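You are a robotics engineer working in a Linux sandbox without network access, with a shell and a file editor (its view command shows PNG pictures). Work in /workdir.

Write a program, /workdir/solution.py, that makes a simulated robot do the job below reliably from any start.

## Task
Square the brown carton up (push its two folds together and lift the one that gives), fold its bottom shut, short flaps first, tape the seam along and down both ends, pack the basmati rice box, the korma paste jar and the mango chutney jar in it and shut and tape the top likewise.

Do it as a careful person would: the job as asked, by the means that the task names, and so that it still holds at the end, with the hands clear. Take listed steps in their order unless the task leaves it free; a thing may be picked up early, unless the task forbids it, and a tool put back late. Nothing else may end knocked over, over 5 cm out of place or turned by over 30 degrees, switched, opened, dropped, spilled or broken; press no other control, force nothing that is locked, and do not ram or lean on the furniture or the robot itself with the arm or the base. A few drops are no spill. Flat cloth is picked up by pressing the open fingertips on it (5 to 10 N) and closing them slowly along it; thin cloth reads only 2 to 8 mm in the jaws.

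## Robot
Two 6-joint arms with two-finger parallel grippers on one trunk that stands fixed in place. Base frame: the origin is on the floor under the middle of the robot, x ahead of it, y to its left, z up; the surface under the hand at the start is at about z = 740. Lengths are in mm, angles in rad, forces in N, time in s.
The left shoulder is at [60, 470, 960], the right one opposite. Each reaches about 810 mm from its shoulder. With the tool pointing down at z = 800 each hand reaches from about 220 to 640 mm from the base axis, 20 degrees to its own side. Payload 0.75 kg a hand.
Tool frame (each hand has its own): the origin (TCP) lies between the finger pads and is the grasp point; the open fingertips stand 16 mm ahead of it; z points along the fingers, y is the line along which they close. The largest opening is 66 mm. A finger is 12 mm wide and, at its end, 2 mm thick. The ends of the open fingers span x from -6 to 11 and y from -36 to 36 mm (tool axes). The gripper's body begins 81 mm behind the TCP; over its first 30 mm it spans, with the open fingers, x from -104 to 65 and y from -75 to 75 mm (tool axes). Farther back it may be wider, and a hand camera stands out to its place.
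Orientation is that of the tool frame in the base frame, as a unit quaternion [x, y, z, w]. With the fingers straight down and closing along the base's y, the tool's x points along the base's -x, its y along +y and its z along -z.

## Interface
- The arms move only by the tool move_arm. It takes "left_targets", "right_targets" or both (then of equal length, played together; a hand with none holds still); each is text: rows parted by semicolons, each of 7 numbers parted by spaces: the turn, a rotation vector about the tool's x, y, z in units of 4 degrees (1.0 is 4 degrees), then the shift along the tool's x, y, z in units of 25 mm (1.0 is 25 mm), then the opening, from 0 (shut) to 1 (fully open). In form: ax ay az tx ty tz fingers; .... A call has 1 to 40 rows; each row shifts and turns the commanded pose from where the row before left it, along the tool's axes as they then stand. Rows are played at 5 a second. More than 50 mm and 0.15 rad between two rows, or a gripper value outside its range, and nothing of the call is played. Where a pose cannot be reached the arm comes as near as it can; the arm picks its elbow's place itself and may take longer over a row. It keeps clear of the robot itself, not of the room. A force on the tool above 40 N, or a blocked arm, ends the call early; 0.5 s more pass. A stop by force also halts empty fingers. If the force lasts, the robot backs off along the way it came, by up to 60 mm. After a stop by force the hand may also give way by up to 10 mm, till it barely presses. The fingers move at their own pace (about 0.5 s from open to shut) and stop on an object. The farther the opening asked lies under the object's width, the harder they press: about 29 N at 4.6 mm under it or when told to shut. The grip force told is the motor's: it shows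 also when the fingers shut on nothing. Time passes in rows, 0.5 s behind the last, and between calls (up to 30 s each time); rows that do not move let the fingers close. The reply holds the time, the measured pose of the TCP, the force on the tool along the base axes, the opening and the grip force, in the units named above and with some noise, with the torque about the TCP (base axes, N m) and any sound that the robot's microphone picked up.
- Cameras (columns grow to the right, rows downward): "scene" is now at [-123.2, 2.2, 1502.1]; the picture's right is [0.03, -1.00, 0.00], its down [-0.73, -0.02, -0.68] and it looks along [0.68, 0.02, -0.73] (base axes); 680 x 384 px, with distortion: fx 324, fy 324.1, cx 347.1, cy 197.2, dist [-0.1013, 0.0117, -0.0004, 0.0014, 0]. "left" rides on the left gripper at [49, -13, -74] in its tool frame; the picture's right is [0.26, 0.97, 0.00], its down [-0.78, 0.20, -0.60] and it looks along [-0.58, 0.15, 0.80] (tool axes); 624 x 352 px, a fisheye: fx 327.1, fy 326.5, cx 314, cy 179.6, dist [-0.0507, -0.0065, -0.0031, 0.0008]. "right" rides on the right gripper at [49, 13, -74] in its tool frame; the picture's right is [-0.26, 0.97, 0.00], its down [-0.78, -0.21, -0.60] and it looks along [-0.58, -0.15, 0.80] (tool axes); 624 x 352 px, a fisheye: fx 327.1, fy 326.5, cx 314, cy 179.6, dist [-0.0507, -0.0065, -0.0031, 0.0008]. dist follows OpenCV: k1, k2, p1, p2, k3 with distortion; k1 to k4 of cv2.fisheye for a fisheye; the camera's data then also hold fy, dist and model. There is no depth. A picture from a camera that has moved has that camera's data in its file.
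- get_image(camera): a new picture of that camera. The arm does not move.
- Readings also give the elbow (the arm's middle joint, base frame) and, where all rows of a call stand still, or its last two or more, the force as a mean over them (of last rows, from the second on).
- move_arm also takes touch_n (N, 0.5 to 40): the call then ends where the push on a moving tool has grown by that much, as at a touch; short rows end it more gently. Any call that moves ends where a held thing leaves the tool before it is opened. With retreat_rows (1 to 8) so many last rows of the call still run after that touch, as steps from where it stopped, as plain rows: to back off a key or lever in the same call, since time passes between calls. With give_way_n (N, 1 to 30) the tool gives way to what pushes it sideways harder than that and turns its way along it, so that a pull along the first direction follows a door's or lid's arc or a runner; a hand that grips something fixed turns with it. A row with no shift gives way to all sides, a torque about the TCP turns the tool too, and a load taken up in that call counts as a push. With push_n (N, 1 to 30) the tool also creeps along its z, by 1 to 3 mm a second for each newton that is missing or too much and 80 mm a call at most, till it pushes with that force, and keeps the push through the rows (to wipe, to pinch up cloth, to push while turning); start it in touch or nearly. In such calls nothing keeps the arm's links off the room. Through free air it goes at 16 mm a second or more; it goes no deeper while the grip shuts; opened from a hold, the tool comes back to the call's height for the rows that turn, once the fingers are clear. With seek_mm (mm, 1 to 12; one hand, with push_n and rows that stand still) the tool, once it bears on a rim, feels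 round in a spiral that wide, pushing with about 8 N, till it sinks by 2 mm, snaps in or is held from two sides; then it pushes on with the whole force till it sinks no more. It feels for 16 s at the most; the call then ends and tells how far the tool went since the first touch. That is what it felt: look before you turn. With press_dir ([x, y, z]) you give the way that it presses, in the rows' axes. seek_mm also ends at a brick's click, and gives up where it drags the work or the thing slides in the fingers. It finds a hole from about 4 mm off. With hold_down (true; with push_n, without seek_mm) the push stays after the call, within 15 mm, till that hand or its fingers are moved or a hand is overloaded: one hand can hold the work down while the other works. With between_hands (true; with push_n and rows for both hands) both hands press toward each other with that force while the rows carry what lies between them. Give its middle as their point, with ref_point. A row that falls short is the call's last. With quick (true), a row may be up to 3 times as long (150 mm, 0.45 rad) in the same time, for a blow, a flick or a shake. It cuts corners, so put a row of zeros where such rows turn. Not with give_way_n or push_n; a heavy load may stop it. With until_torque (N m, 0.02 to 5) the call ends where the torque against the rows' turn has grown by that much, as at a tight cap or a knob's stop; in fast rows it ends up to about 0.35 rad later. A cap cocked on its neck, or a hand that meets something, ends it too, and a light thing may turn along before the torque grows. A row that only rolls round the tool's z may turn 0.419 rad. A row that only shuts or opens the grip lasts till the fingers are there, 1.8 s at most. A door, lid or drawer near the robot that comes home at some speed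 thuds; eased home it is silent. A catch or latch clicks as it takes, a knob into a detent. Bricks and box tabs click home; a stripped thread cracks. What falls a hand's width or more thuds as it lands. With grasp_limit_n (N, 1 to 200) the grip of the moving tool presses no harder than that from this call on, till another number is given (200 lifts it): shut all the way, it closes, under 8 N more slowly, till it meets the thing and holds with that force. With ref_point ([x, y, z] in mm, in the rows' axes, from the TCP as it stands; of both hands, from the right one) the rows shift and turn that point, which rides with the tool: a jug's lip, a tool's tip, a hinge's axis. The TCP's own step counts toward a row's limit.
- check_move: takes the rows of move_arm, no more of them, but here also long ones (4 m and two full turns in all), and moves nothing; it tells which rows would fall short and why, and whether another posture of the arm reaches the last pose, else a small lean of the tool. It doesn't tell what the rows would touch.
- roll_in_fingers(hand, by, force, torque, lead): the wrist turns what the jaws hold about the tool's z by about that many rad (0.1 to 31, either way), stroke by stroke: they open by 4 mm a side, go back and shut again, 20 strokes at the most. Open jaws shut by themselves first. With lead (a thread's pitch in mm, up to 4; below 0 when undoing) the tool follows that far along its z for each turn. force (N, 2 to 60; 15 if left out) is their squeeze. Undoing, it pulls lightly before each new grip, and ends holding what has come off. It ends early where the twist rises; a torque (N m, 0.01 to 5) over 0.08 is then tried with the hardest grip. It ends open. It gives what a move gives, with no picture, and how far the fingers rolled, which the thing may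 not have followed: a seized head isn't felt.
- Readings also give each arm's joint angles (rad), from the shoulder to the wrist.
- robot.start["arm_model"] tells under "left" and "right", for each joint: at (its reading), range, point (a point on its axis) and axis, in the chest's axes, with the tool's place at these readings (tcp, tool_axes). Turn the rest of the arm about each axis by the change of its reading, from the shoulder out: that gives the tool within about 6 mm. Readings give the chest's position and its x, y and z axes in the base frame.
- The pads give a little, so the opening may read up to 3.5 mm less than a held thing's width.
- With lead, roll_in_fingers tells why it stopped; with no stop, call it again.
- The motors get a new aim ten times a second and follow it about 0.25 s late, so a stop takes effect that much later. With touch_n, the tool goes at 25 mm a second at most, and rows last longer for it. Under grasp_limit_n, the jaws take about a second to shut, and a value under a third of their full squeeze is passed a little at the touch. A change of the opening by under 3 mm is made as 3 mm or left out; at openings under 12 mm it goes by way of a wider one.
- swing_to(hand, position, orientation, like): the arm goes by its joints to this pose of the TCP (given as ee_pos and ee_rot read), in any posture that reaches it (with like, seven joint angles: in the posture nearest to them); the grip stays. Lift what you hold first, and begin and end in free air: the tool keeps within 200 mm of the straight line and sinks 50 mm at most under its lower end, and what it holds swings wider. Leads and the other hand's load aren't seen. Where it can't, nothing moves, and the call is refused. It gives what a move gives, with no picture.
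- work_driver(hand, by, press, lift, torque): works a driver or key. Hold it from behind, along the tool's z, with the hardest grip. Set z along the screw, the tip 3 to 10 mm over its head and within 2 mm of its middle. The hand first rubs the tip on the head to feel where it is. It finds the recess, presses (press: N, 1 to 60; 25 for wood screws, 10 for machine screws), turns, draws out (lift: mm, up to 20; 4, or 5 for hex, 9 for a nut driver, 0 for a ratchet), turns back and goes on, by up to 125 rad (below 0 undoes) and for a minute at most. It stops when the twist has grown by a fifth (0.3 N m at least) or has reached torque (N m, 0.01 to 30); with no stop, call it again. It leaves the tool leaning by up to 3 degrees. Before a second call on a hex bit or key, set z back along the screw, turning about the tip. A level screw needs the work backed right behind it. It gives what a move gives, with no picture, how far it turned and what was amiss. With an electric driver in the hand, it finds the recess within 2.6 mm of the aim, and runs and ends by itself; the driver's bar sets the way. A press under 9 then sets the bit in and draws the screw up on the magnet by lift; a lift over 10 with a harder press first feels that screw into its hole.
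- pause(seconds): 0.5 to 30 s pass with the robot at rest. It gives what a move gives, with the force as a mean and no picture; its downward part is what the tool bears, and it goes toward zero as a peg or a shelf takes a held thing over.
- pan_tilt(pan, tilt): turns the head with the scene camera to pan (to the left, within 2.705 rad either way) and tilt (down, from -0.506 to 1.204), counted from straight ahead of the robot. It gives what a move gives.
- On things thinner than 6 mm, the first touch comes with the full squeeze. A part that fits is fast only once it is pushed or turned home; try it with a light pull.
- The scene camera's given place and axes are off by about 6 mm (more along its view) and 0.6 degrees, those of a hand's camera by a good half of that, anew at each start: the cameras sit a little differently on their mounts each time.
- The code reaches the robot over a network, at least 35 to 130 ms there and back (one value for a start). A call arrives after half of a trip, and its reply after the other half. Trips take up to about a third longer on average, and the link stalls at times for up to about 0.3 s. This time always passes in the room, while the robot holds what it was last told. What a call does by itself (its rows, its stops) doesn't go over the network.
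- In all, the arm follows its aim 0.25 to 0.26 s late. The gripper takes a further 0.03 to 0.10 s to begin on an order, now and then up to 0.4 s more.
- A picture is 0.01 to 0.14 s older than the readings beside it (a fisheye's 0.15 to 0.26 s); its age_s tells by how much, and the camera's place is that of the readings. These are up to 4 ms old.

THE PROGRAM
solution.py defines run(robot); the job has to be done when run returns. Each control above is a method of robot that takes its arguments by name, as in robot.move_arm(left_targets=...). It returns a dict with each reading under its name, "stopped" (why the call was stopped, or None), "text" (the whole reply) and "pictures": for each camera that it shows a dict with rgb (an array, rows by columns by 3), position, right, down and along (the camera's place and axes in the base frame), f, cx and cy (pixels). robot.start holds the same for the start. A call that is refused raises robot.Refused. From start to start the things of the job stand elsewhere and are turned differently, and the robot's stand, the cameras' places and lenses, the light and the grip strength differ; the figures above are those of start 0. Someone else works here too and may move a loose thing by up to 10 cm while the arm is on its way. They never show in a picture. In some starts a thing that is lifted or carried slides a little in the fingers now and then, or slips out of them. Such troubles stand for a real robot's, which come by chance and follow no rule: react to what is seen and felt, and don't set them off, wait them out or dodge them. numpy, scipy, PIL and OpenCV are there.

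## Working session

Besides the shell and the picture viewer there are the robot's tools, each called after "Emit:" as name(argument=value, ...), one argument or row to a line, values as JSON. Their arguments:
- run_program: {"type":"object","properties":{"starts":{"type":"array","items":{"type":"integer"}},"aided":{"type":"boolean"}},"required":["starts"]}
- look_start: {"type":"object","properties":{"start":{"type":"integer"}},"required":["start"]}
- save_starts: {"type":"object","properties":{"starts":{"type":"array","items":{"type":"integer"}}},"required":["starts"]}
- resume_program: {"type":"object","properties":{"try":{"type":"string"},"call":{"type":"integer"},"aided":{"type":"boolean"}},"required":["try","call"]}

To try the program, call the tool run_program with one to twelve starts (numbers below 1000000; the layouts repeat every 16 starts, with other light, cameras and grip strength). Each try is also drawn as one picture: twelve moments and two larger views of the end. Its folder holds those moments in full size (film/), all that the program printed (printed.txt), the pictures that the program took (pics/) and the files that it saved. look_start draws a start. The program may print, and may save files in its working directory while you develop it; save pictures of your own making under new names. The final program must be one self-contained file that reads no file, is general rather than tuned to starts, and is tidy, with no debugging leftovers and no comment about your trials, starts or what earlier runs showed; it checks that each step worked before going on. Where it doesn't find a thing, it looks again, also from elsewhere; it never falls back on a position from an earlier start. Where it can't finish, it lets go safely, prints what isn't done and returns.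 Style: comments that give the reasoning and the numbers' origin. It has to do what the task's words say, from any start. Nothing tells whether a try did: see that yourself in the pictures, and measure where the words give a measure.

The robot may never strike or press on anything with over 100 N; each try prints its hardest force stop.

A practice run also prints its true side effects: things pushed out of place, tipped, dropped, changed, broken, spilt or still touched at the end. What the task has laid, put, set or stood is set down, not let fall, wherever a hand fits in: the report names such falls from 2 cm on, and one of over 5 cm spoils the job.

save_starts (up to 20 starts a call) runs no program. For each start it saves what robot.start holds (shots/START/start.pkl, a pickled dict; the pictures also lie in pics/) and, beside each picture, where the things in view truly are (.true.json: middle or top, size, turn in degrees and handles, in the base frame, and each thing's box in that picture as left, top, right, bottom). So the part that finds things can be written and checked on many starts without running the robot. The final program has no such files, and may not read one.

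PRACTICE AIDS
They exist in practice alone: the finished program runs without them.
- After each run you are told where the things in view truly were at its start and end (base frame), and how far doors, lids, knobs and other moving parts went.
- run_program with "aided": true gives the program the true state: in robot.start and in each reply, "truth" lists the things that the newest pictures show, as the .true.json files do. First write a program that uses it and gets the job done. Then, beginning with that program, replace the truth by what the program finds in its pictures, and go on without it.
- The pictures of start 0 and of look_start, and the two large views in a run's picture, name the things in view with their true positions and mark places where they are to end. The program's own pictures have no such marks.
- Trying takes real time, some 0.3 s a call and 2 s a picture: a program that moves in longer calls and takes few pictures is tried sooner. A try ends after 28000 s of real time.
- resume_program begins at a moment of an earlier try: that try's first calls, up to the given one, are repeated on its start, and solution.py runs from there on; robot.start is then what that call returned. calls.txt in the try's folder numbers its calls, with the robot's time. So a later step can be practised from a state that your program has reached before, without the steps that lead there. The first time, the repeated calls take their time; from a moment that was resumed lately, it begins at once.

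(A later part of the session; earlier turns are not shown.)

View /workdir/work/a.png

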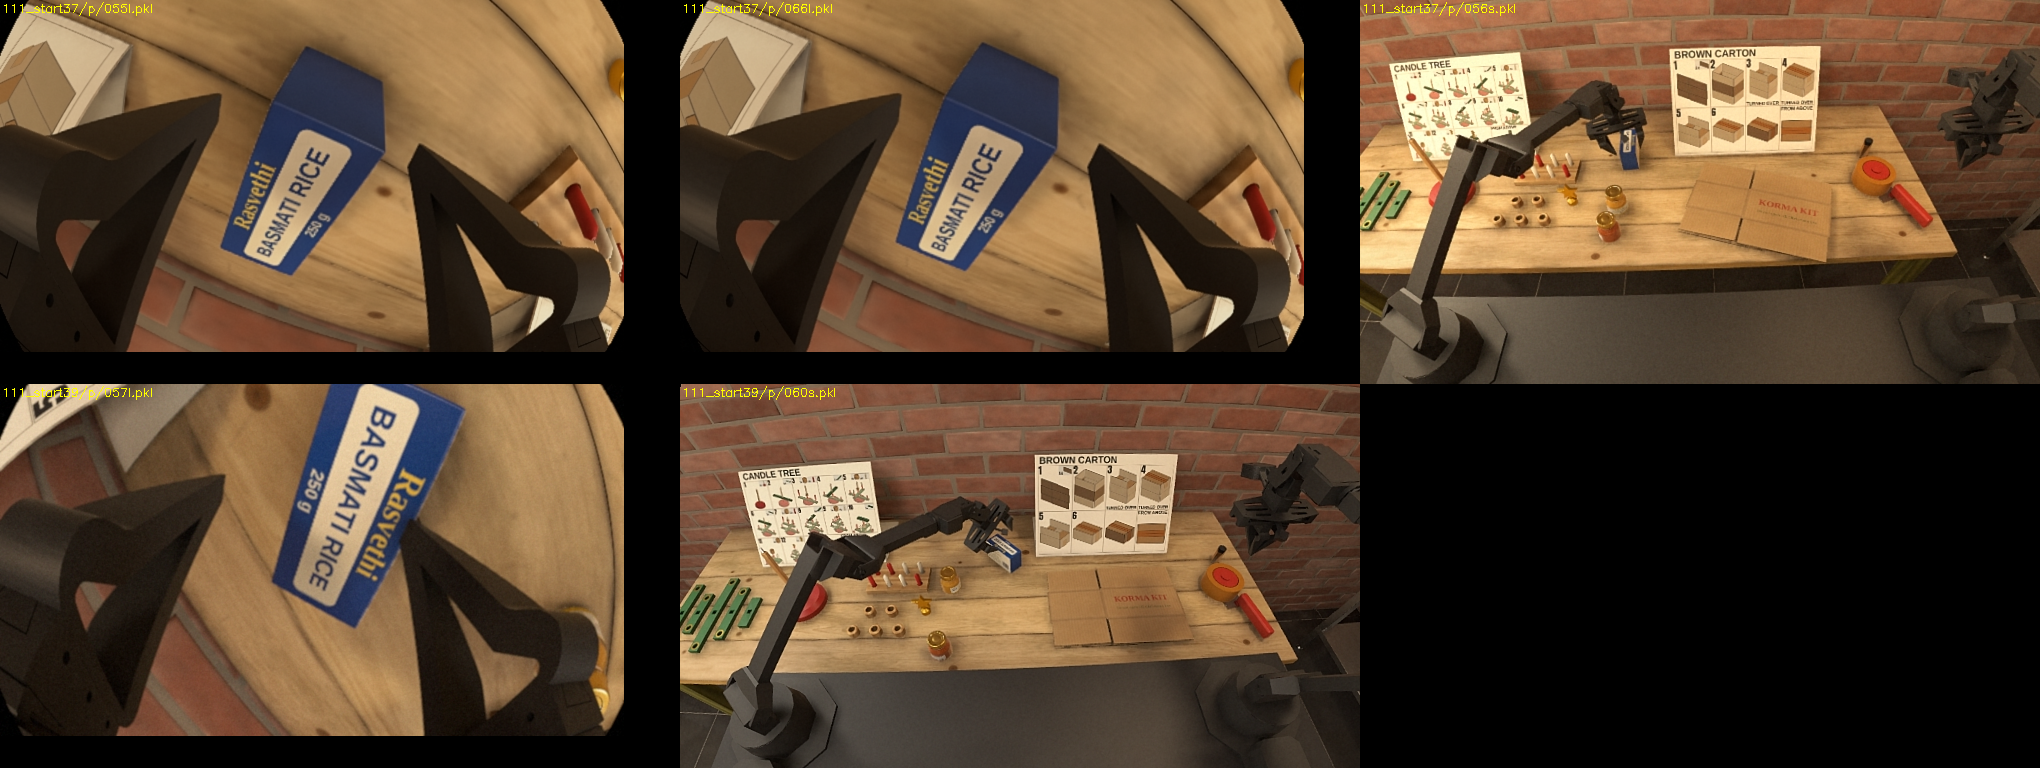

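```bash
cd /workdir && wc -l src/*.py && sed -n 1,300p src/e_job.py
```

```text
  105 src/a_head.py
  271 src/b_arms.py
   41 src/c_model.py
  115 src/d1_camera.py
  216 src/d2_things.py
  141 src/d3_carton.py
  109 src/d4_eyes.py
  882 src/e_job.py
 1880 total

# ------------------------------------------------------------------------------------------------
# The job
# ------------------------------------------------------------------------------------------------

# Where the carton is worked on. Only near this place and turn do both hands reach all its flaps
# and the tape gun both its end walls.
WORK = Frame((342, -52), 58)
LYING_AT = Frame((415, -85), 0)
STANDING_AT = Frame((352, -50), 0)
# What the carton and the left fingers sweep: while it lies, and while it is turned over.
SWEPT = ([LYING_AT.at(u, w, 0) for u in (-300, 135) for w in (-127, 127)] + [LYING_AT.at(240, 0, 0)]
         + [WORK.at(u, w, 0) for u in (-120, 120) for w in (-90, 170)])

MOST_TRIES = 8


def both(make):
    return {hand: make(hand, SIDE[hand]) for hand in HANDS}


def on_flap(hand, frame, outward, half, hinge, angle, radius, lean, camera, gap=6, aside=0):
    """Fingertips gap mm outside a flap that stands at an angle, radius mm from its hinge."""
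    tip = (frame.c + outward * (half - radius * sin(angle) + gap * cos(angle))
           + Z * (hinge + radius * cos(angle) + gap * sin(angle)) + aside)
    return fingers_at(hand, tip, outward, lean, camera)


def on_short_flap(hand, frame, stance, angle, radius, lean, push=0, camera=-135, **more):
    """Only turned by 45 degrees does the gripper fit between the long flaps."""
    outward = SIDE[hand] * frame.u
    pose = on_flap(hand, frame, outward, HALF_LONG, HINGE[stance] - SHORT_DROP, angle, radius, lean, camera, **more)
    return pose.shifted(overreach(hand, pose.p, -push * outward))


def on_long_flap(hand, frame, stance, angle, radius=60, gap=6, up=0):
    s = SIDE[hand]
    tip = frame.at(s * 18, s * (HALF_SHORT - radius * sin(angle) + gap * cos(angle)),
                   HINGE[stance] + radius * cos(angle) + gap * sin(angle) + up)
    return fingers_at(hand, tip, s * unit(WORK.u + 0.8 * WORK.w), 30, 180)


def pinching(frame, point, pitch, swung=0):
    """Jaws that close on a flap whose hinge runs along u, the fingers pitched down from w."""
    fingers = frame.w * cos(pitch) - Z * sin(pitch)
    return Pose(point, tool_axes(fingers, np.cross(frame.u, fingers)) @ turn(Y, swung))


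class Job:
    """Chooses each step from what the eyes see, so a step that has failed comes up again by itself."""

    def __init__(self, robot):
        self.arms = Arms(robot)
        self.eyes = Eyes(self.arms)
        self.carton = self.expected = Carton(LYING, Frame((420, -150), 0), 2, (0,) * 8)
        self.goods, self.packed, self.taped = {}, [], []
        self.lying_at = LYING_AT
        self.good_rest = self.gun_rest = None      # where the thing in a hand goes back to
        self.gun_home, self.gun_moved = None, False
        self.roller = ROLLER
        self.tries = Counter()

    def expect(self, **changes):
        self.expected = self.expected._replace(**changes)

    def look(self, lost=False):
        self.carton = self.expected = self.eyes.carton(self.expected, self.carton, lost)
        return self.carton.frame

    def look_past_hands(self, **changes):
        self.carton = self.expected = self.eyes.carton_by_hands(self.carton._replace(**changes))
        return self.carton.frame

    def confirm(self):
        """Just before the hands touch: nobody has moved the carton since their ways were planned."""
        if not self.eyes.carton_by_hands(self.carton, 110).frame.near(self.carton.frame, 14, 6):
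            raise Setback("the carton has been moved")

    def to_do(self):
        jobs = [("tape the bottom", BOTTOM_UP in self.taped), *((f"pack the {name}", name in self.packed) for name in GOODS),
                ("tape the top", UPRIGHT in self.taped), ("put the tape gun back", not self.gun_moved)]
        return [job for job, done in jobs if not done]

    def next_step(self):
        carton = self.carton
        bottom, top = carton.flaps[:4], carton.flaps[4:]
        if self.gun_moved:
            return self.tidy_gun
        if carton.stance == LYING:
            if carton.shear > 17:
                return self.stand_up
            self.goods = self.eyes.goods(GOODS)
            if any(map(self.in_the_way, GOODS)):
                return self.make_room
            # The right hand needs 395 mm between the front wall's middle and the tape gun.
            self.lying_at = Frame((LYING_AT.c[0], max(LYING_AT.c[1], self.eyes.gun().c[1] + 395)), 0)
            return self.open_up if carton.frame.near(self.lying_at, 22, 7) else self.fetch
        if BOTTOM_UP not in self.taped:
            jammed = max(bottom[2:]) < 25 and self.tries["fold_long_bottom"] >= self.tries["fold_short_bottom"]
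            if min(bottom[:2]) < 55 or jammed:
                return self.fold_short_bottom
            return self.fold_long_bottom if min(bottom[2:]) < 25 else self.taping_step()
        if carton.stance != UPRIGHT:
            return self.tip_over if carton.stance == BOTTOM_UP else self.set_upright
        if not self.packed and max(top) > -14 and self.tries["splay"] < 2:
            return self.splay
        self.goods = self.eyes.goods([name for name in GOODS if name not in self.packed])
        if self.goods:
            return self.make_room if any(map(self.too_far, self.goods)) else self.pack
        return self.fold_top if min(top[2:]) < 22 else self.taping_step()

    def work(self):
        for hand in HANDS:
            self.arms.put_at(hand, HOME[hand])
        self.eyes.calibrate()
        self.go_on(lost=True)

    def go_on(self, lost):
        while self.to_do():
            name = "look"
            try:
                self.look(lost)
                step = self.next_step()
                name, lost = step.__name__, False
                self.count(name)
                step()
            except Setback as setback:
                print(f"{name}: {setback}")
                self.count("setback")
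                self.stand_back()
                lost = True

    def count(self, name):
        self.tries[name] += 1
        if self.tries[name] > MOST_TRIES * (2 if name == "setback" else 1):
            raise GiveUp(f"too many tries at {name.replace('_', ' ')}")

    def stand_back(self):
        """Puts back what the hands carry, lets go of the carton and takes the arms home."""
        arms = self.arms
        with suppress(Setback):
            if self.gun_rest and arms.holds("right"):
                # Drawn straight up, the gun pulls any tape that it has laid across its blade.
                arms.glide({"right": arms.raised("right", TABLE + 400)}, step=12)
                self.put_gun_back()
        with suppress(Setback):
            if self.good_rest and arms.holds("left"):
                self.put(*self.good_rest, TABLE + 280)
        self.good_rest = self.gun_rest = None
        for hand in HANDS:
            with suppress(Setback):
                if arms.holds(hand):
                    arms.let_go({hand: min(1, (arms.width(hand) + 18) / OPENING)})
            with suppress(Setback):
                arms.glide({hand: arms.raised(hand, TABLE + 300)}, step=14)
        for hand in HANDS:
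            with suppress(Setback):
                arms.put_at(hand, HOME[hand])

    # --- goods ---------------------------------------------------------------------------------

    @staticmethod
    def grip_on(name, good):
        p = vec(good.p[0], good.p[1], TABLE + 57)
        if name == RICE:
            pose = either_way("left", Pose(p, tool_axes(-Z, heading(good.yaw + 90))), 0)
        else:
            pose = Pose(p, tool_axes(-Z, np.cross(Z, p - SHOULDER["left"])))
        return pose

    def pick(self, name):
        """Takes a good from above; gives how the hand leans on it and how high above its foot the hand holds it."""
        arms, good = self.arms, self.goods[name]
        grip = within_reach("left", self.grip_on(name, good))
        hover = grip.shifted(48 * Z)
        arms.swing({"left": within_reach("left", grip.shifted(190 * Z)).gripping(1)})
        arms.glide({"left": hover}, step=20, rest=1)
        arms.settle({"left": hover.p})
        # The hand's camera errs as the hand's readings do, so what it sees is right for the hand.
        seen = self.eyes.good_under_hand(name, good)
        spin = turn(Z, seen.yaw - good.yaw if name == RICE else 0)
        lean = self.grip_on(name, good).axes.T @ grip.axes
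        grip = Pose(grip.p + level(seen.p - good.p) + np.clip(seen.p[2], -8, 8) * Z, spin @ grip.axes)
        miss = grip.p - arms.measured("left").p
        arms.glide({"left": [Pose(arms.aim["left"].p + step, grip.axes) for step in (level(miss), miss)]}, step=8, rest=1)
        arms.settle({"left": grip.p}, weights=(1, 1, 1))
        arms.grip({"left": 0})
        if not 36 < arms.width("left") < 58:
            raise Setback(f"the {name} is not in the jaws")
        held = arms.measured("left").p
        self.good_rest = Pose(level(held) + TABLE * Z, grip.axes), held[2] - TABLE
        return lean, held[2] - TABLE

    def put(self, foot, height, over, aside=np.zeros(3)):
        """Carries the good at the height over, lowers it so far aside of its place, slides it there and sets it down."""
        arms = self.arms
        arms.glide({"left": arms.raised("left", over)}, step=15)
        arms.swing({"left": within_reach("left", foot.shifted(aside + Z * (over - foot.p[2])))}, step=25, spin=6)

        def above(step):
            return within_reach("left", foot.shifted(step + height * Z), limit=FULL_STRETCH - 8)

        hover = above(aside + 75 * Z)
        arms.glide({"left": hover}, step=12, rest=1)
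        arms.settle({"left": hover.p})
        low = arms.aim["left"].p - hover.p + 30 * Z
        arms.glide({"left": [above(low + aside), above(low)]}, step=8, rest=1)
        arms.set_down({"left": foot.p[2] + height})
        self.good_rest = None
        arms.let_go({"left": (arms.width("left") + 11) / OPENING})
        arms.glide({"left": arms.raised("left", over)}, step=12)

    def off_the_work(self, points):
        """How far each point lies outside what the work sweeps, the flat carton's present place included."""
        corners = SWEPT + [self.carton.frame.at(u, w, 0) for u, w in ((135, -127), (235, 0), (135, 127))
                           if self.carton.stance == LYING]
        hull = cv2.convexHull(np.float32(corners)[:, :2].copy())
        return np.array([-cv2.pointPolygonTest(hull, (p[0], p[1]), True) for p in points])

    def too_far(self, name):
        """Only with the hand leaned can the arm reach it, and so it couldn't be put into the carton."""
        return stretch("left", self.grip_on(name, self.goods[name])) > STRETCH

    def in_the_way(self, name):
        good = self.goods[name]
        return self.too_far(name) or (self.carton.stance == LYING and
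                                      self.off_the_work(discs(name, good.p, good.yaw)).min() < JAR_RADIUS + 22)

    def parking(self, name, room):
        """The roomiest spot near the work, and outside it, where the hand can take the thing from straight above."""
        x, y = np.mgrid[260:620:8, 100:520:8]
        spots = np.stack([x.ravel(), y.ravel(), 0 * x.ravel()], 1).astype(float)
        reach = np.linalg.norm(spots - level(SHOULDER["left"]), axis=1)
        spots = spots[(reach > 235) & (reach < 550)]
        best = None
        for yaw in (90, 135, 0) if name == RICE else (0,):
            outside = np.min([self.off_the_work(disc) for disc in discs(name, spots, yaw)], 0) - JAR_RADIUS
            free = np.min([room(disc) for disc in discs(name, spots, yaw)], 0) - JAR_RADIUS
            cost = outside + 10 * np.maximum(0, 30 - free) + 1e4 * ((outside < 36) | (free < 10))
            if best is None or cost.min() < best[0]:
                best = cost.min(), Good(spots[cost.argmin()], yaw)
        if best[0] >= 1e4:
            raise Setback(f"there is no room to put the {name} aside")
        return best[1]

    def make_room(self):
        name = min(filter(self.in_the_way, self.goods), key=lambda n: norm(self.goods[n].p - SHOULDER["left"]))
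        spot = self.parking(name, self.eyes.room(name, self.goods[name]))
        lean, height = self.pick(name)
        # A leaned grip must keep its lean; turn it so that the wrist stays bent, off its singular straight.
        plain = self.grip_on(name, spot)
        options = [Pose(plain.p, turn(Z, spin) @ plain.axes @ lean)
                   for spin in ((0, 180) if name == RICE else (0, 60, -60, 120, -120))]

        def awkward(pose):
            q = joints_for("left", pose)
            if q is None or (pose.p - 104 * pose.axes[:, 0])[0] < 200:
                return 1e3
            return abs(q[5]) / 10 + max(0, abs(q[5]) - 160) * 10 + max(0, 25 - q[4]) * 2

        self.put(Pose(spot.p + TABLE * Z, min(options, key=awkward).axes), height, TABLE + 175)
        self.arms.put_at("left", HOME["left"])

    # Each good's place (u, w), and where it is lowered, well clear of the others. The third of the
    # carton at the right end stays empty, for the right flap is creased through it.
    PLACES = {RICE: ((66, 0), (56, 0)), KORMA: ((18, -35), (-18, -20)), MANGO: ((18, 35), (-40, 24))}

    def pack(self):
        name, frame = next(iter(self.goods)), self.carton.frame
        if (abs(frame.local(self.goods[name].p)[:2]) > (HALF_LONG, HALF_SHORT)).any():
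            _, height = self.pick(name)
            (u, w), entry = self.PLACES[name]
            # The gripper's long side points to the carton's middle.
            grip = Pose(frame.at(u, w, TABLE + 2 * CARD + height), tool_axes(-Z, frame.u * np.sign(w or 1)))
            foot = (either_way("left", grip, 0) if name == RICE else grip).shifted(-height * Z)
            self.put(foot, height, TABLE + 275, frame.at(*entry, 0) - level(foot.p))
            self.arms.put_at("left", HOME["left"])
        self.packed.append(name)

    # --- squaring up ---------------------------------------------------------------------------

    @staticmethod
    def at_folds(frame, shear=0, push=0, gap=0, up=0, jaws=13):
        """Fingertips at the lying carton's folds, pushing them together with so many N.

        Each hand stands on the table with one corner of its fingertips, and is leaned so that the
        opposite corner is as high as the crease: 3.5 mm at the left fold, 8.7 mm at the right one.
        The right jaws are turned by 45 degrees, for a tip's edge would wedge itself into the crease.
        The left hand leans farther as the left wall rises toward it.
        """
        corner = (jaws / 2 + 8) * cos(45) * (frame.u * cos(25) + Z * sin(25))
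        fold = {"left": frame.at(112 + gap, 0, TABLE + 1 + up),
                "right": frame.at(-110 - 152 * cos(shear) - gap, 0, TABLE + 152 * sin(shear) + up)
                + 2 * corner[2] * Z - corner}
        line = unit(fold["left"] - fold["right"])
        hold = {"left": (frame.u, np.interp(shear, (55, 85), (37, 47)), 90), "right": (-frame.u, 25, -45, jaws / OPENING)}
        share = {"left": -0.65, "right": 1}
        return lambda hand: fingers_at(
            hand, fold[hand] + overreach(hand, fold[hand], share[hand] * push * line), *hold[hand])
```

```bash
cd /workdir && cat src/d2_things.py
```

```text
# Colours as log(red / green) and log(green / blue), which shade leaves alone. Taken against the
# table's, they hardly depend on the light either. Each is given by its middle and its spread.
PINE = (0.24, 0.45)
GOLD = ((0.15, 0.55), (0.17, 0.33))
CHUTNEY = ((0.45, 0.22), (0.2, 0.27))
BLUE = ((-0.45, -0.95), (0.5, 0.5))
COOL = ((-0.4, -0.8), (0.6, 0.66))
RED = ((0.9, -0.05), (0.5, 0.3))
ORANGE = ((0.33, 0.6), (0.2, 0.35))


def tints(view):
    red, green, blue = np.moveaxis(np.log(blurred(view.rgb, 0.6) + 10), -1, 0)
    tint = np.dstack([red - green, green - blue])
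    pine = (abs(tint - PINE) < (0.1, 0.15)).all(-1)
    return tint - (np.median(tint[pine], 0) if pine.any() else PINE)


def coloured(tint, colour):
    """1 where a picture has the colour, fading to 0 beyond the colour's spread."""
    middle, spread = colour
    return np.float32(np.clip(0.5 + 2 * (1 - np.linalg.norm((tint - middle) / spread, axis=-1)), 0, 1))


def arc(radius, z, start=0, end=360, count=24, middle=(0, 0)):
    """Points (u, w, z) round a circle, counted from the direction w."""
    angles = start + (np.arange(count) + 0.5) * (end - start) / count
    return np.column_stack([middle[0] + radius * sin(angles), middle[1] + radius * cos(angles), np.full(count, z)])


def patch(us, ws, zs):
    return np.stack(np.meshgrid(us, ws, zs), -1).reshape(-1, 3)


def turned(points, places):
    """Points or directions (u, w, z) in the axes of each of some places, which are rows of x, y, psi and rise."""
    c, s, zero = cos(places[:, 2]), sin(places[:, 2]), np.zeros(len(places))
    return np.float32(points) @ np.float32([[-s, c, zero], [c, s, zero], [zero, zero, zero + 1]]).transpose(2, 0, 1)


def placed(points, places):
    return turned(points, places) + np.float32(places[:, None, (0, 1, 3)])


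def shows(view, image, points, places):
    """For each place, the mean of an image over the points."""
    return view.sample(image, placed(points, places)).mean(-1)


def lattice(middle, halves, counts):
    axes = [np.linspace(-half, half, 2 * count + 1) if half else [0] for half, count in zip(halves, counts)]
    return np.stack(np.meshgrid(*axes), -1).reshape(-1, len(halves)) + middle


def climb(score, options, halves, rounds=4):
    """The best of some rows of numbers, made better on ever finer lattices; gives its score, too."""
    for k in range(rounds + 1):
        scores = score(options)
        best = options[scores.argmax()]
        options = lattice(best, np.array(halves) / 2 ** k, [2] * len(best))
    return scores.max(), best


def rim(view, corners):
    """Points on the outline of a convex body, and at each of them the way outward in the picture."""
    pixels = view.pixels(corners)
    hull = cv2.convexHull(np.float32(pixels), returnPoints=False)[:, 0]
    sides = pixels[np.roll(hull, -1)] - pixels[hull]
    lengths = np.linalg.norm(sides, axis=1)
    way = np.arange(1, lengths.sum(), 2)
    k = np.searchsorted(lengths.cumsum(), way)
    back = ((lengths.cumsum()[k] - way) / lengths[k])[:, None]
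    return corners[hull[k]] * back + corners[np.roll(hull, -1)[k]] * (1 - back), sides[k, ::-1] * (1, -1) / lengths[k, None]


def jar_in(view, name):
    """A gold lid on a body of the jar's colour, with something else around it. Gives a score of up to 1, too."""
    tint = tints(view)
    gold, chutney = coloured(tint, GOLD), coloured(tint, CHUTNEY)
    body, either = (gold - chutney if name == KORMA else chutney - gold / 2), np.maximum(gold, chutney)
    lid = np.vstack([arc(19, GOOD_TOP, count=12), arc(10, GOOD_TOP, count=6)])
    front = np.vstack([arc(JAR_RADIUS, TABLE + z, 110, 250, 7) for z in (28, 40)])
    beside = np.vstack([arc(30, GOOD_TOP, -90, 90, 10), patch((-34, 34), 0, TABLE + vec(20, 32, 44))])

    def score(spots):
        away = np.degrees(np.arctan2(*(spots - view.eye[:2]).T[::-1]))
        places = np.column_stack([spots, away, 0 * away])
        return (0.55 * shows(view, gold, lid, places) + 0.45 * shows(view, body, front, places)
                - 0.6 * shows(view, either, beside, places))

    spots = lattice((480, 200), (300, 480), (60, 96))
    spots = spots[view.sample(blurred(gold, 3), np.insert(spots, 2, GOOD_TOP, 1)) > 0.3]
    if not len(spots):
        return 0, None
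    fit, spot = climb(score, spots, (4, 4), 2)
    return fit, Good(level(spot), 0)


def rice_in(view):
    """The only blue thing: a box whose top and outline are cooler than the table. Gives a score of up to 1, too."""
    tint = tints(view)
    blue, cool = coloured(tint, BLUE), coloured(tint, COOL)
    spots = np.insert(lattice((480, 200), (300, 480), (60, 96)), 2, TABLE + 45, 1)
    rough = spots[view.sample(blurred(blue, 12), spots).argmax()]
    if view.sample(blurred(blue, 12), rough[None])[0] < 0.04:
        return 0, None
    long, short = RICE_HALF
    corners = patch((-short, short), (-long, long), (TABLE, GOOD_TOP))
    top = patch(np.linspace(4 - short, short - 4, 4), np.linspace(4 - long, long - 4, 8), GOOD_TOP)
    options = []
    for yaw in range(0, 180, 4):
        places = lattice((*rough[:2], yaw, 0), (36, 27, 0, 0), (12, 9, 0, 0))
        points, outward = rim(view, placed(corners, places[len(places) // 2][None])[0])
        pixels = view.pixels(points - level(rough) + places[:, None, (0, 1, 3)])
        scores = ((read_off(cool, pixels - 1.5 * outward) - read_off(cool + 2 * blue, pixels + 1.5 * outward)).mean(-1)
                  + shows(view, cool, top, places)) / 2
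        options.append((scores.max(), Good(level(places[scores.argmax()]), yaw)))
    return max(options, key=lambda option: option[0])


def top_in(view, name, good):
    """A lid or the box's top from close above. Its size tells its height, which comes as the result's z."""
    edges = Edges(view)
    image = blurred(coloured(tints(view), BLUE if name == RICE else GOLD), 2)
    if name == RICE:
        yaw, spin, tangents = good.yaw, 4, np.repeat([Y, X], (24, 24), 0)
        inner, line, outer = (np.vstack([patch((-short, short), np.linspace(-48, 48, 12), GOOD_TOP),
                                         patch(np.linspace(-20, 20, 12), (-long, long), GOOD_TOP)])
                              for long, short in RICE_HALF + vec(-2, 0, 2)[:, None])
    else:
        # On its near side the lid is seen against the jar, so only the far side has a contrast in colour.
        yaw, spin, tangents = bearing(good.p - view.eye), 0, arc(1, 0, 90, 450, 48)
        line = arc(LID_RADIUS, GOOD_TOP, count=48)
        inner, outer = (arc(LID_RADIUS + more, GOOD_TOP, -110, 110) for more in (-2, 2))

    def score(places):
        return (shows(view, image, inner, places) - shows(view, image, outer, places)
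                + edges.support(placed(line, places), turned(tangents, places), edges.coarse).mean(-1))

    fit, (x, y, yaw, rise) = climb(score, lattice((*good.p[:2], yaw, -2), (28, 28, 2 * spin, 14), (14, 14, 2, 2)),
                                   (2, 2, spin, 6))
    return fit, Good(vec(x, y, rise), yaw)


def gun_in(view):
    """The tape gun as it lies: a red hub in an orange roll, and a red handle. Gives a score of up to 1, too."""
    tint = tints(view)
    red, orange = coloured(tint, RED), coloured(tint, ORANGE)
    top = TABLE + 55

    def roll(places, middle=(0, 0)):
        return (shows(view, red, arc(32, top, middle=middle), places) + shows(view, orange, arc(46, top, middle=middle), places)) / 2

    _, hub = climb(roll, lattice((480, -400, 0, 0), (300, 400, 0, 0), (40, 50, 0, 0)), (6, 6, 0, 0), 2)
    along = np.linspace(*HANDLE_W, 12)[1:-1]

    def whole(places):
        return (roll(places, ROLL) + shows(view, red, patch(HANDLE_U + vec(-6, 6), along, HANDLE_TOP - 8), places)
                - shows(view, red, patch(HANDLE_U + vec(-24, 24), along, HANDLE_TOP - 16), places)) / 2

    turns = [(*Frame(hub, psi).at(-ROLL[0], -ROLL[1], 0)[:2], psi, 0) for psi in range(-180, 180, 3)]
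    fit, (x, y, psi, _) = climb(whole, np.array(turns), (3, 3, 2, 0), 2)
    return fit, Frame((x, y), psi)


def handle_in(view, gun):
    """The gun's frame from the outline of its red handle, seen from close above. Gives a score of up to 1, too."""
    red = blurred(coloured(tints(view), RED), 1.5)
    front = HANDLE_W[1]
    inner, outer = (np.vstack([patch(HANDLE_U + vec(-1, 1) * (HANDLE_HALF + more), np.linspace(front - 80, front - 6, 12), HANDLE_TOP - 3),
                               patch(HANDLE_U + np.linspace(-6, 6, 12), front + more, HANDLE_TOP - 3)]) for more in (-1.5, 1.5))
    fit, (x, y, psi, _) = climb(lambda places: shows(view, red, inner, places) - shows(view, red, outer, places),
                                lattice((*gun.c[:2], gun.psi, 0), (44, 44, 16, 0), (22, 22, 8, 0)), (2, 2, 2, 6))
    return fit, Frame((x, y), psi)


def roller_in(view, axes, roller):
    """The held gun's roller, within 40 mm of where it is expected: a small black end beside a band of tape.

    The picture tells nothing of its distance, which stays as expected. Gives a score of about 1, too.
    """
    tape = coloured(tints(view), ORANGE)
    dark = np.minimum(cv2.morphologyEx(np.log(view.rgb[..., 0] + 20), cv2.MORPH_BLACKHAT, np.ones((9, 9))), 1.2)
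    parts = ((dark, np.vstack([arc(7, 27, count=8), arc(3, 27, count=4)])), (-0.5 * dark, arc(12, 41, count=8)),
             (0.3 * tape, patch(0, (-6, 2), np.linspace(-18, 18, 5))))
    across = tool_axes(roller - view.eye, Z)[:, :2].T

    def score(shifts):
        return sum(view.sample(image, roller + points @ axes.T + (shifts @ across)[:, None]).mean(-1)
                   for image, points in parts) - (shifts ** 2).sum(1) / 70 ** 2

    fit, best = climb(score, lattice((0, 0), (40, 40), (20, 20)), (2, 2), 2)
    return fit, roller + best @ across


def room_in(view, name, good):
    """A function that tells how far points on the table are from anything but bare pine and the given good."""
    step, (x0, y0) = 3, (120, -60)
    x, y = np.mgrid[x0:760:step, y0:640:step]
    table = np.dstack([x, y, np.full(x.shape, TABLE)])
    tint = view.sample(tints(view), table)
    bright = view.sample(np.log(blurred(view.rgb[..., 1], 0.6) + 10), table)
    # Wooden things have the table's colour, but unlike its grain, their edges also run away from the robot.
    edgy = abs(cv2.Sobel(blurred(bright, 1), cv2.CV_32F, 1, 0, scale=1 / 8))
    taken = (tint.sum(-1) > 0.33) | (tint.sum(-1) < -0.3) | (edgy > 0.055) | (bright < np.median(bright) - 1)
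    # The red candles stand in a holder of pine, which reaches some 25 mm beyond them.
    taken |= ndimage.binary_dilation(coloured(tint, RED) > 0.5, iterations=8)
    own = np.vstack([arc(JAR_RADIUS + 9, z) + middle for middle in discs(name, level(good.p), good.yaw) for z in (TABLE, GOOD_TOP)])
    hidden = cv2.convexHull(np.int32((view.onto(own, TABLE * Z, Z)[:, 1::-1] - (y0, x0)) / step))
    taken = ndimage.binary_opening(cv2.fillConvexPoly(np.uint8(taken), hidden, 0), np.ones((2, 2)))
    # Knots in the wood are smaller than 400 square mm.
    labels, _ = ndimage.label(taken, np.ones((3, 3)))
    room = step * ndimage.distance_transform_edt(~taken | (np.bincount(labels.ravel())[labels] * step ** 2 < 400))
    return lambda points: read_off(room, (points[:, 1::-1] - (y0, x0)) / step)
```

```bash
cd /workdir && cat src/a_head.py src/b_arms.py src/c_model.py
```

```text
"""Squares the brown carton, shuts and tapes its bottom, packs it, and shuts and tapes its top.

Lengths are in mm and angles in degrees, in the robot's base frame.
"""
from collections import Counter, namedtuple
from contextlib import suppress

import cv2
import numpy as np
from scipy import ndimage, optimize
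from scipy.spatial.transform import Rotation

X, Y, Z = np.eye(3)
HANDS = ("left", "right")
SIDE = {"left": 1, "right": -1}
TABLE = 740.0


class Setback(Exception):
    """A step did not go as planned; the job lets go, looks again and goes on from what it sees."""


class Slip(Setback):
    """Something that the jaws held has left them."""


class GiveUp(Exception):
    """The job cannot be carried on."""


# ------------------------------------------------------------------------------------------------
# Geometry
# ------------------------------------------------------------------------------------------------

def vec(*numbers):
    return np.array(numbers, float)


def norm(v):
    return float(np.linalg.norm(v))


def unit(v):
    return np.asarray(v, float) / np.linalg.norm(v)


def level(v):
    return vec(v[0], v[1], 0)


def sin(degrees):
    return np.sin(np.radians(degrees))


def cos(degrees):
    return np.cos(np.radians(degrees))


def heading(degrees):
    return vec(cos(degrees), sin(degrees), 0)


def bearing(v):
    return float(np.degrees(np.arctan2(v[1], v[0])))


def wrap(degrees, period=360):
    return (degrees + period / 2) % period - period / 2


def turn(axis, degrees):
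    return Rotation.from_rotvec(unit(axis) * np.radians(degrees)).as_matrix()


def angle_between(first, second):
    return float(np.degrees(Rotation.from_matrix(first.T @ second).magnitude()))


def tool_axes(fingers, jaws):
    """The tool's axes with its fingers along one direction, closing as nearly as may be along another."""
    z = unit(fingers)
    y = unit(jaws - z * (jaws @ z))
    return np.column_stack([np.cross(y, z), y, z])


class Frame:
    """A place on the table. w points along the bearing psi and u a quarter turn to the left of it.

    For the carton, u runs along its long walls toward the left hand's end, w away from the robot.
    """

    def __init__(self, centre, psi):
        self.c, self.psi = level(centre), float(psi)
        self.w, self.u = heading(psi), heading(psi + 90)

    def at(self, u, w, z):
        return self.c + u * self.u + w * self.w + z * Z

    def local(self, point):
        d = point - self.c
        return vec(d @ self.u, d @ self.w, d[2])

    def near(self, other, mm, degrees):
        return norm(self.c - other.c) <= mm and abs(wrap(self.psi - other.psi)) <= degrees


# ------------------------------------------------------------------------------------------------
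# The arms
# ------------------------------------------------------------------------------------------------

# Sizes from robot.start["arm_model"]. The upper arm is cranked by 60 mm over its 300 mm.
SHOULDER = {h: vec(60, 470 * SIDE[h], 960) for h in HANDS}
UPPER_ARM, FOREARM, WRIST_TO_TCP = 305.9, 300.0, 199.7
CRANK = np.degrees(np.arctan2(60, 300))
JOINT_LOW = vec(-172, -102, 4, -172, -103, -173)
JOINT_HIGH = vec(172, 69.5, 176, 172, 124, 173)
# From shoulder to wrist. A straighter arm magnifies its joints' friction till the robot stops it for force.
STRETCH, FULL_STRETCH = 575, 597
TIP = 16             # the fingertips stand this far ahead of the TCP
OPENING = 66
DOWN = tool_axes(-Z, Y)


class Pose(namedtuple("Pose", "p axes grip", defaults=[None])):
    """The TCP's place, the tool's axes and the opening (0 to 1; None leaves it as it is)."""

    def shifted(self, step):
        return self._replace(p=self.p + step)

    def turned(self, axis, degrees, pivot=np.zeros(3)):
        """Turned about a point that is given in the tool's axes."""
        axes = turn(axis, degrees) @ self.axes
        return Pose(self.p + (self.axes - axes) @ pivot, axes, self.grip)

    def gripping(self, grip):
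        return self._replace(grip=grip)


# Straight ahead of each shoulder the arms hide nothing of the work from the head's camera.
HOME = {h: Pose(vec(300, 470 * SIDE[h], 1060), DOWN) for h in HANDS}


def stretch(hand, pose):
    return norm(pose.p - WRIST_TO_TCP * pose.axes[:, 2] - SHOULDER[hand])


def joints_for(hand, pose):
    """Waist, shoulder, elbow, roll, pitch and twist for a pose, with the elbow up; None if too far."""
    d = pose.p - WRIST_TO_TCP * pose.axes[:, 2] - SHOULDER[hand]
    length = norm(d)
    if length > FULL_STRETCH:
        return None
    ahead = unit(level(d))
    side = np.cross(Z, ahead)
    rise = np.arctan2(d[2], d @ ahead) + np.arccos(
        (UPPER_ARM ** 2 + length ** 2 - FOREARM ** 2) / (2 * UPPER_ARM * length))
    fore = unit(d - UPPER_ARM * (ahead * np.cos(rise) + Z * np.sin(rise)))
    shoulder = 90 - np.degrees(rise) - CRANK
    elbow = 90 - np.degrees(np.arctan2(fore[2], fore @ ahead)) - shoulder
    _, y, z = pose.axes.T
    up = np.cross(fore, side)
    roll = np.arctan2(z @ side, -(z @ up))
    hinge = side * np.cos(roll) + up * np.sin(roll)
    pitch = np.arccos(np.clip(fore @ z, -1, 1))
    twist = np.arctan2(np.cross(hinge, y) @ z, hinge @ y)
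    return vec(bearing(ahead), shoulder, elbow, *np.degrees([roll, pitch, twist]))


def pose_for(hand, joints):
    waist, shoulder, elbow, roll, pitch, twist = joints
    ahead, side = heading(waist), heading(waist + 90)
    upper = ahead * sin(shoulder + CRANK) + Z * cos(shoulder + CRANK)
    fore = ahead * sin(shoulder + elbow) + Z * cos(shoulder + elbow)
    up = np.cross(fore, side)
    z = fore * cos(pitch) + (side * sin(roll) - up * cos(roll)) * sin(pitch)
    hinge = side * cos(roll) + up * sin(roll)
    y = hinge * cos(twist) + np.cross(z, hinge) * sin(twist)
    return Pose(SHOULDER[hand] + UPPER_ARM * upper + FOREARM * fore + WRIST_TO_TCP * z, tool_axes(z, y))


def within_reach(hand, pose, axis=None, limit=STRETCH, pivot=np.zeros(3)):
    """The pose, leaned (about the given axis, else toward the shoulder) till the arm reaches it."""
    if axis is None:
        axis = np.cross(pose.axes[:, 2], SHOULDER[hand] - pose.p)
    for degrees in range(60):
        leaned = min((pose.turned(axis, sign * degrees, pivot) for sign in (1, -1)),
                     key=lambda option: stretch(hand, option))
        if stretch(hand, leaned) <= limit and joints_for(hand, leaned)[1] <= 66:
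            return leaned
    raise Setback(f"the {hand} hand cannot reach {pose.p.round()}")


def either_way(hand, pose, twist):
    """The jaws grip alike after half a turn: the way round that leaves the last joint nearer to twist."""
    def miss(option):
        return abs(joints_for(hand, within_reach(hand, option))[5] - twist)
    return min((pose, pose._replace(axes=pose.axes @ turn(Z, 180))), key=miss)


def fingers_at(hand, tip, outward, lean, camera, grip=0):
    """Fingertips at a point, the wrist leaned outward, the hand's camera turned from there by so many degrees."""
    x = turn(Z, camera) @ outward
    axes = turn(np.cross(Z, outward), lean) @ tool_axes(-Z, np.cross(-Z, x))
    return within_reach(hand, Pose(tip - TIP * axes[:, 2], axes, grip))


def overreach(hand, point, force):
    """How far beyond a point the soft arm must aim to push on it with a force (N).

    The waist gives about 0.75 degrees per N m and shoulder and elbow a third of that; along the
    arm only the wrist gives.
    """
    out = level(point - SHOULDER[hand])
    lever = out @ out / 1000
    ahead = unit(out)
    side = np.cross(Z, ahead)
    return (side * (force @ side) * (0.013 * lever + 0.3) + ahead * (force @ ahead) * 0.3
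            + Z * force[2] * (0.0045 * lever + 0.2))


class Arms:
    """Moves the arms by absolute poses. The robot takes steps from its last aim, so that is kept here."""

    def __init__(self, robot):
        self.robot, self.reply = robot, robot.start
        self.aim = {h: self.measured(h).gripping(min(1, self.width(h) / OPENING)) for h in HANDS}

    def call(self, control, **arguments):
        try:
            reply = getattr(self.robot, control)(**arguments)
        except self.robot.Refused as refusal:
            raise Setback(f"{control} was refused: {refusal}") from None
        if "left_ee_pos" in reply:
            self.reply = reply
        return reply

    def measured(self, hand):
        return Pose(vec(*self.reply[hand + "_ee_pos"]), Rotation.from_quat(self.reply[hand + "_ee_rot"]).as_matrix())

    def width(self, hand):
        return self.reply[hand + "_width"]

    def holds(self, hand):
        return self.aim[hand].grip == 0 and self.width(hand) > 1.5

    def force(self, hand):
        return vec(*self.reply[hand + "_contact_force"])

    def heard(self, sound):
        return sound in (self.reply.get("heard") or "")

    def play(self, paths, **options):
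        """Plays a pose a row for each hand. A call that ends early is a setback."""
        for hand, path in paths.items():
            joints = [joints_for(hand, pose) for pose in path]
            if any(q is None or (q < JOINT_LOW).any() or (q > JOINT_HIGH).any() for q in joints):
                raise Setback(f"the {hand} arm cannot follow its way to {path[-1].p.round()}")
        for first in range(0, max(map(len, paths.values())), 40):
            rows = {}
            for hand, path in paths.items():
                lines = []
                for pose in path[first:first + 40]:
                    last = self.aim[hand]
                    pose = pose.gripping(last.grip if pose.grip is None else pose.grip)
                    spin = np.degrees(Rotation.from_matrix(last.axes.T @ pose.axes).as_rotvec()) / 4
                    shift = last.axes.T @ (pose.p - last.p) / 25
                    lines.append(" ".join(f"{n:.4f}" for n in (*spin, *shift, pose.grip)))
                    self.aim[hand] = pose
                rows[hand + "_targets"] = ";".join(lines)
            reply = self.call("move_arm", **rows, **options)
            if reply["stopped"] or "out of reach" in reply["text"] or "clear of" in reply["text"]:
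                for hand in paths:
                    self.aim[hand] = self.measured(hand).gripping(self.aim[hand].grip)
                why = reply["stopped"] or "an arm fell short of its way"
                raise Slip(why) if "left the tool" in why else Setback(why)

    def glide(self, ways, step=30, spin=6, rest=0, **options):
        """Straight lines through each hand's pose or poses, the hands abreast, at most step mm and spin degrees a row."""
        ways = {h: [way] if isinstance(way, Pose) else way for h, way in ways.items()}
        paths = {h: [self.aim[h]] for h in ways}
        for goals in zip(*ways.values()):
            legs = [(paths[h][-1], goal) for h, goal in zip(ways, goals)]
            count = int(np.ceil(max(max(norm(b.p - a.p) / step, angle_between(a.axes, b.axes) / spin, 1)
                                    for a, b in legs)))
            for hand, (a, b) in zip(ways, legs):
                swing = Rotation.from_matrix(a.axes.T @ b.axes).as_rotvec()
                paths[hand] += [Pose(a.p + (b.p - a.p) * t, a.axes @ Rotation.from_rotvec(swing * t).as_matrix(), b.grip)
                                for t in np.arange(1, count + 1) / count]
        self.play({h: path[1:] + path[-1:] * rest for h, path in paths.items()}, **options)

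    def shift(self, steps, **options):
        self.glide({h: self.aim[h].shifted(step) for h, step in steps.items()}, **options)

    def raised(self, hand, height):
        """The hand's aim, straight up to at least this height, leaned if the arm needs that."""
        return within_reach(hand, self.aim[hand].shifted(Z * max(0, height - self.aim[hand].p[2])))

    def grip(self, openings):
        """Four still rows let the fingers get there."""
        self.glide({h: self.aim[h].gripping(opening) for h, opening in openings.items()}, rest=3)

    def let_go(self, openings):
        """Takes the sideways strain out of the arms first, or they would spring off and take a light thing along."""
        self.glide({h: [self.aim[h].shifted(level(self.measured(h).p - self.aim[h].p)).gripping(grip)
                        for grip in (self.aim[h].grip, opening)] for h, opening in openings.items()}, rest=3)

    def swing(self, goals, step=42, spin=8):
        """Through free air by the joints, which takes a long turn of the tool the way round that the wrist allows."""
        ends = {h: (joints_for(h, self.aim[h]), joints_for(h, goal)) for h, goal in goals.items()}
        if any(q is None for pair in ends.values() for q in pair):
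            raise Setback("a pose is out of reach")
        count = 1
        while True:
            paths = {h: [pose_for(h, a + (b - a) * t).gripping(goals[h].grip) for t in np.linspace(0, 1, count + 1)]
                     for h, (a, b) in ends.items()}
            if all(norm(b.p - a.p) < step and angle_between(a.axes, b.axes) < spin
                   for path in paths.values() for a, b in zip(path, path[1:])):
                return self.play({h: path[1:] for h, path in paths.items()})
            count += 1 + count // 6

    def put_at(self, hand, pose):
        """The robot's own joint move. Its aim is absolute, so it also mends ours after stops and pushes."""
        waist, shoulder, elbow, roll, pitch, twist = np.radians(joints_for(hand, pose))
        sign = -SIDE[hand]
        self.call("swing_to", hand=hand, position=pose.p.tolist(),
                  orientation=Rotation.from_matrix(pose.axes).as_quat().tolist(),
                  like=[float(q) for q in (sign * waist, shoulder, 0, elbow, sign * roll, pitch, sign * twist)])
        self.aim[hand] = pose.gripping(self.aim[hand].grip)

    def settle(self, points, weights=(1, 1, 0), within=5):
        """Weight and friction leave the tool off its aim: move the aim by the miss. Friction swallows less than 5 mm."""
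        for _ in range(2):
            misses = {h: (point - self.measured(h).p) * weights for h, point in points.items()}
            misses = {h: miss for h, miss in misses.items() if norm(miss) > within}
            if not misses:
                return
            self.shift(misses, step=8, rest=1)

    def set_down(self, heights):
        """Lowers hands, expected to meet the table at those readings, till they stop following their aim."""
        self.shift({h: Z * min(0, z + 9 - self.measured(h).p[2]) for h, z in heights.items()}, step=8, rest=1)
        sinking = list(heights)
        free = {h: self.force(h)[2] for h in heights}
        for _ in range(11):
            before = {h: self.measured(h).p[2] for h in sinking}
            self.shift({h: -4 * Z for h in sinking}, rest=1)
            borne = {h: self.force(h)[2] - max(free[h], 4) for h in sinking}
            # Well above the table, a hand that stands still is more likely held by its joints' friction.
            sinking = [h for h in sinking if (borne[h] < 14 if before[h] > heights[h] + 13
                                              else borne[h] < 5 and before[h] - self.measured(h).p[2] > 1.5)]
            if not sinking:
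                return
        raise Setback(f"the {sinking[0]} hand does not come down where the table should be")

    @staticmethod
    def aside(hand, pose, height):
        """A pose over the work and nearer to the hand's shoulder, where the tool can turn clear of the other hand."""
        p = pose.p + 110 * unit(level(SHOULDER[hand] - pose.p))
        return within_reach(hand, pose._replace(p=vec(p[0], p[1], max(p[2], height))))

    def come(self, goals, height):
        """From home to poses over the work, whose highest part the fingertips clear at the given height."""
        self.swing({h: self.aside(h, goal, height) for h, goal in goals.items()})
        self.glide({h: [within_reach(h, goal.shifted(Z * max(0, height - goal.p[2]))), goal]
                    for h, goal in goals.items()}, step=25, rest=1)

    def leave(self, hands, height):
        """Straight up to the given height, aside and home."""
        ways = {}
        for hand in hands:
            over = self.raised(hand, height)
            ways[hand] = [over, self.aside(hand, over, height)]
        self.glide(ways, step=20)
        for hand in hands:
            self.put_at(hand, HOME[hand])


# ------------------------------------------------------------------------------------------------
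# The things of the job, as measured
# ------------------------------------------------------------------------------------------------

HALF_LONG, HALF_SHORT, CARD = 110, 75, 3.5     # half the carton's inside, and the card's thickness
HALF_WALL, FLAP = 51, 76
SHORT_DROP = 4                                 # the short flaps hinge one card's thickness under the long ones
LYING, BOTTOM_UP, ON_SIDE, UPRIGHT = "lying", "bottom up", "on its side", "upright"
# Height of the upper long flaps' hinges: on its open top flaps, and on its shut bottom.
HINGE = {BOTTOM_UP: TABLE + 177, UPRIGHT: TABLE + 105}
SHUT = {BOTTOM_UP: (90,) * 4 + (0,) * 4, UPRIGHT: (90,) * 8}


class Carton(namedtuple("Carton", "stance frame shear flaps")):
    """Shear is the angle at the left fold: 2 when flat, 90 when square.

    Flaps are the bottom's left, right, front and back, then the top's: 0 in line with the wall,
    90 shut. The frame is at the middle of the lowest wall when lying, else at the carton's middle.
    """


Good = namedtuple("Good", "p yaw")
RICE, KORMA, MANGO = "rice box", "korma jar", "mango jar"
GOODS = (RICE, KORMA, MANGO)
RICE_HALF, JAR_RADIUS, LID_RADIUS, GOOD_TOP = (52.5, 23), 27, 22, TABLE + 66


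def discs(name, middle, yaw):
    """Middles of the jar-sized discs that cover a thing: the rice box counts as three in a row."""
    return [middle + along * heading(yaw) for along in ((-32, 0, 32) if name == RICE else (0,))]


# The tape gun lies on its side; in its frame, w runs from the handle toward the roller.
HANDLE_U, HANDLE_W, HANDLE_HALF, HANDLE_TOP = -17, (-156, -30), 11, TABLE + 44
ROLL = (10, 38)                                # (u, w) of the roll's axle
# The right hand holds the handle with its fingers leaned toward the roller, which is then here in the tool's axes.
GUN_LEAN = 45
ROLLER, ROLLER_AXLE, ROLLER_RADIUS = turn(Y, -GUN_LEAN) @ vec(176, 42, 12), turn(Y, -GUN_LEAN) @ Z, 13
TWIST = 7                                      # of the gun in the jaws, pressed on a wall
TAPE_DOWN = 52                                 # the roller's way down each end; the tape reaches some 15 mm farther
```

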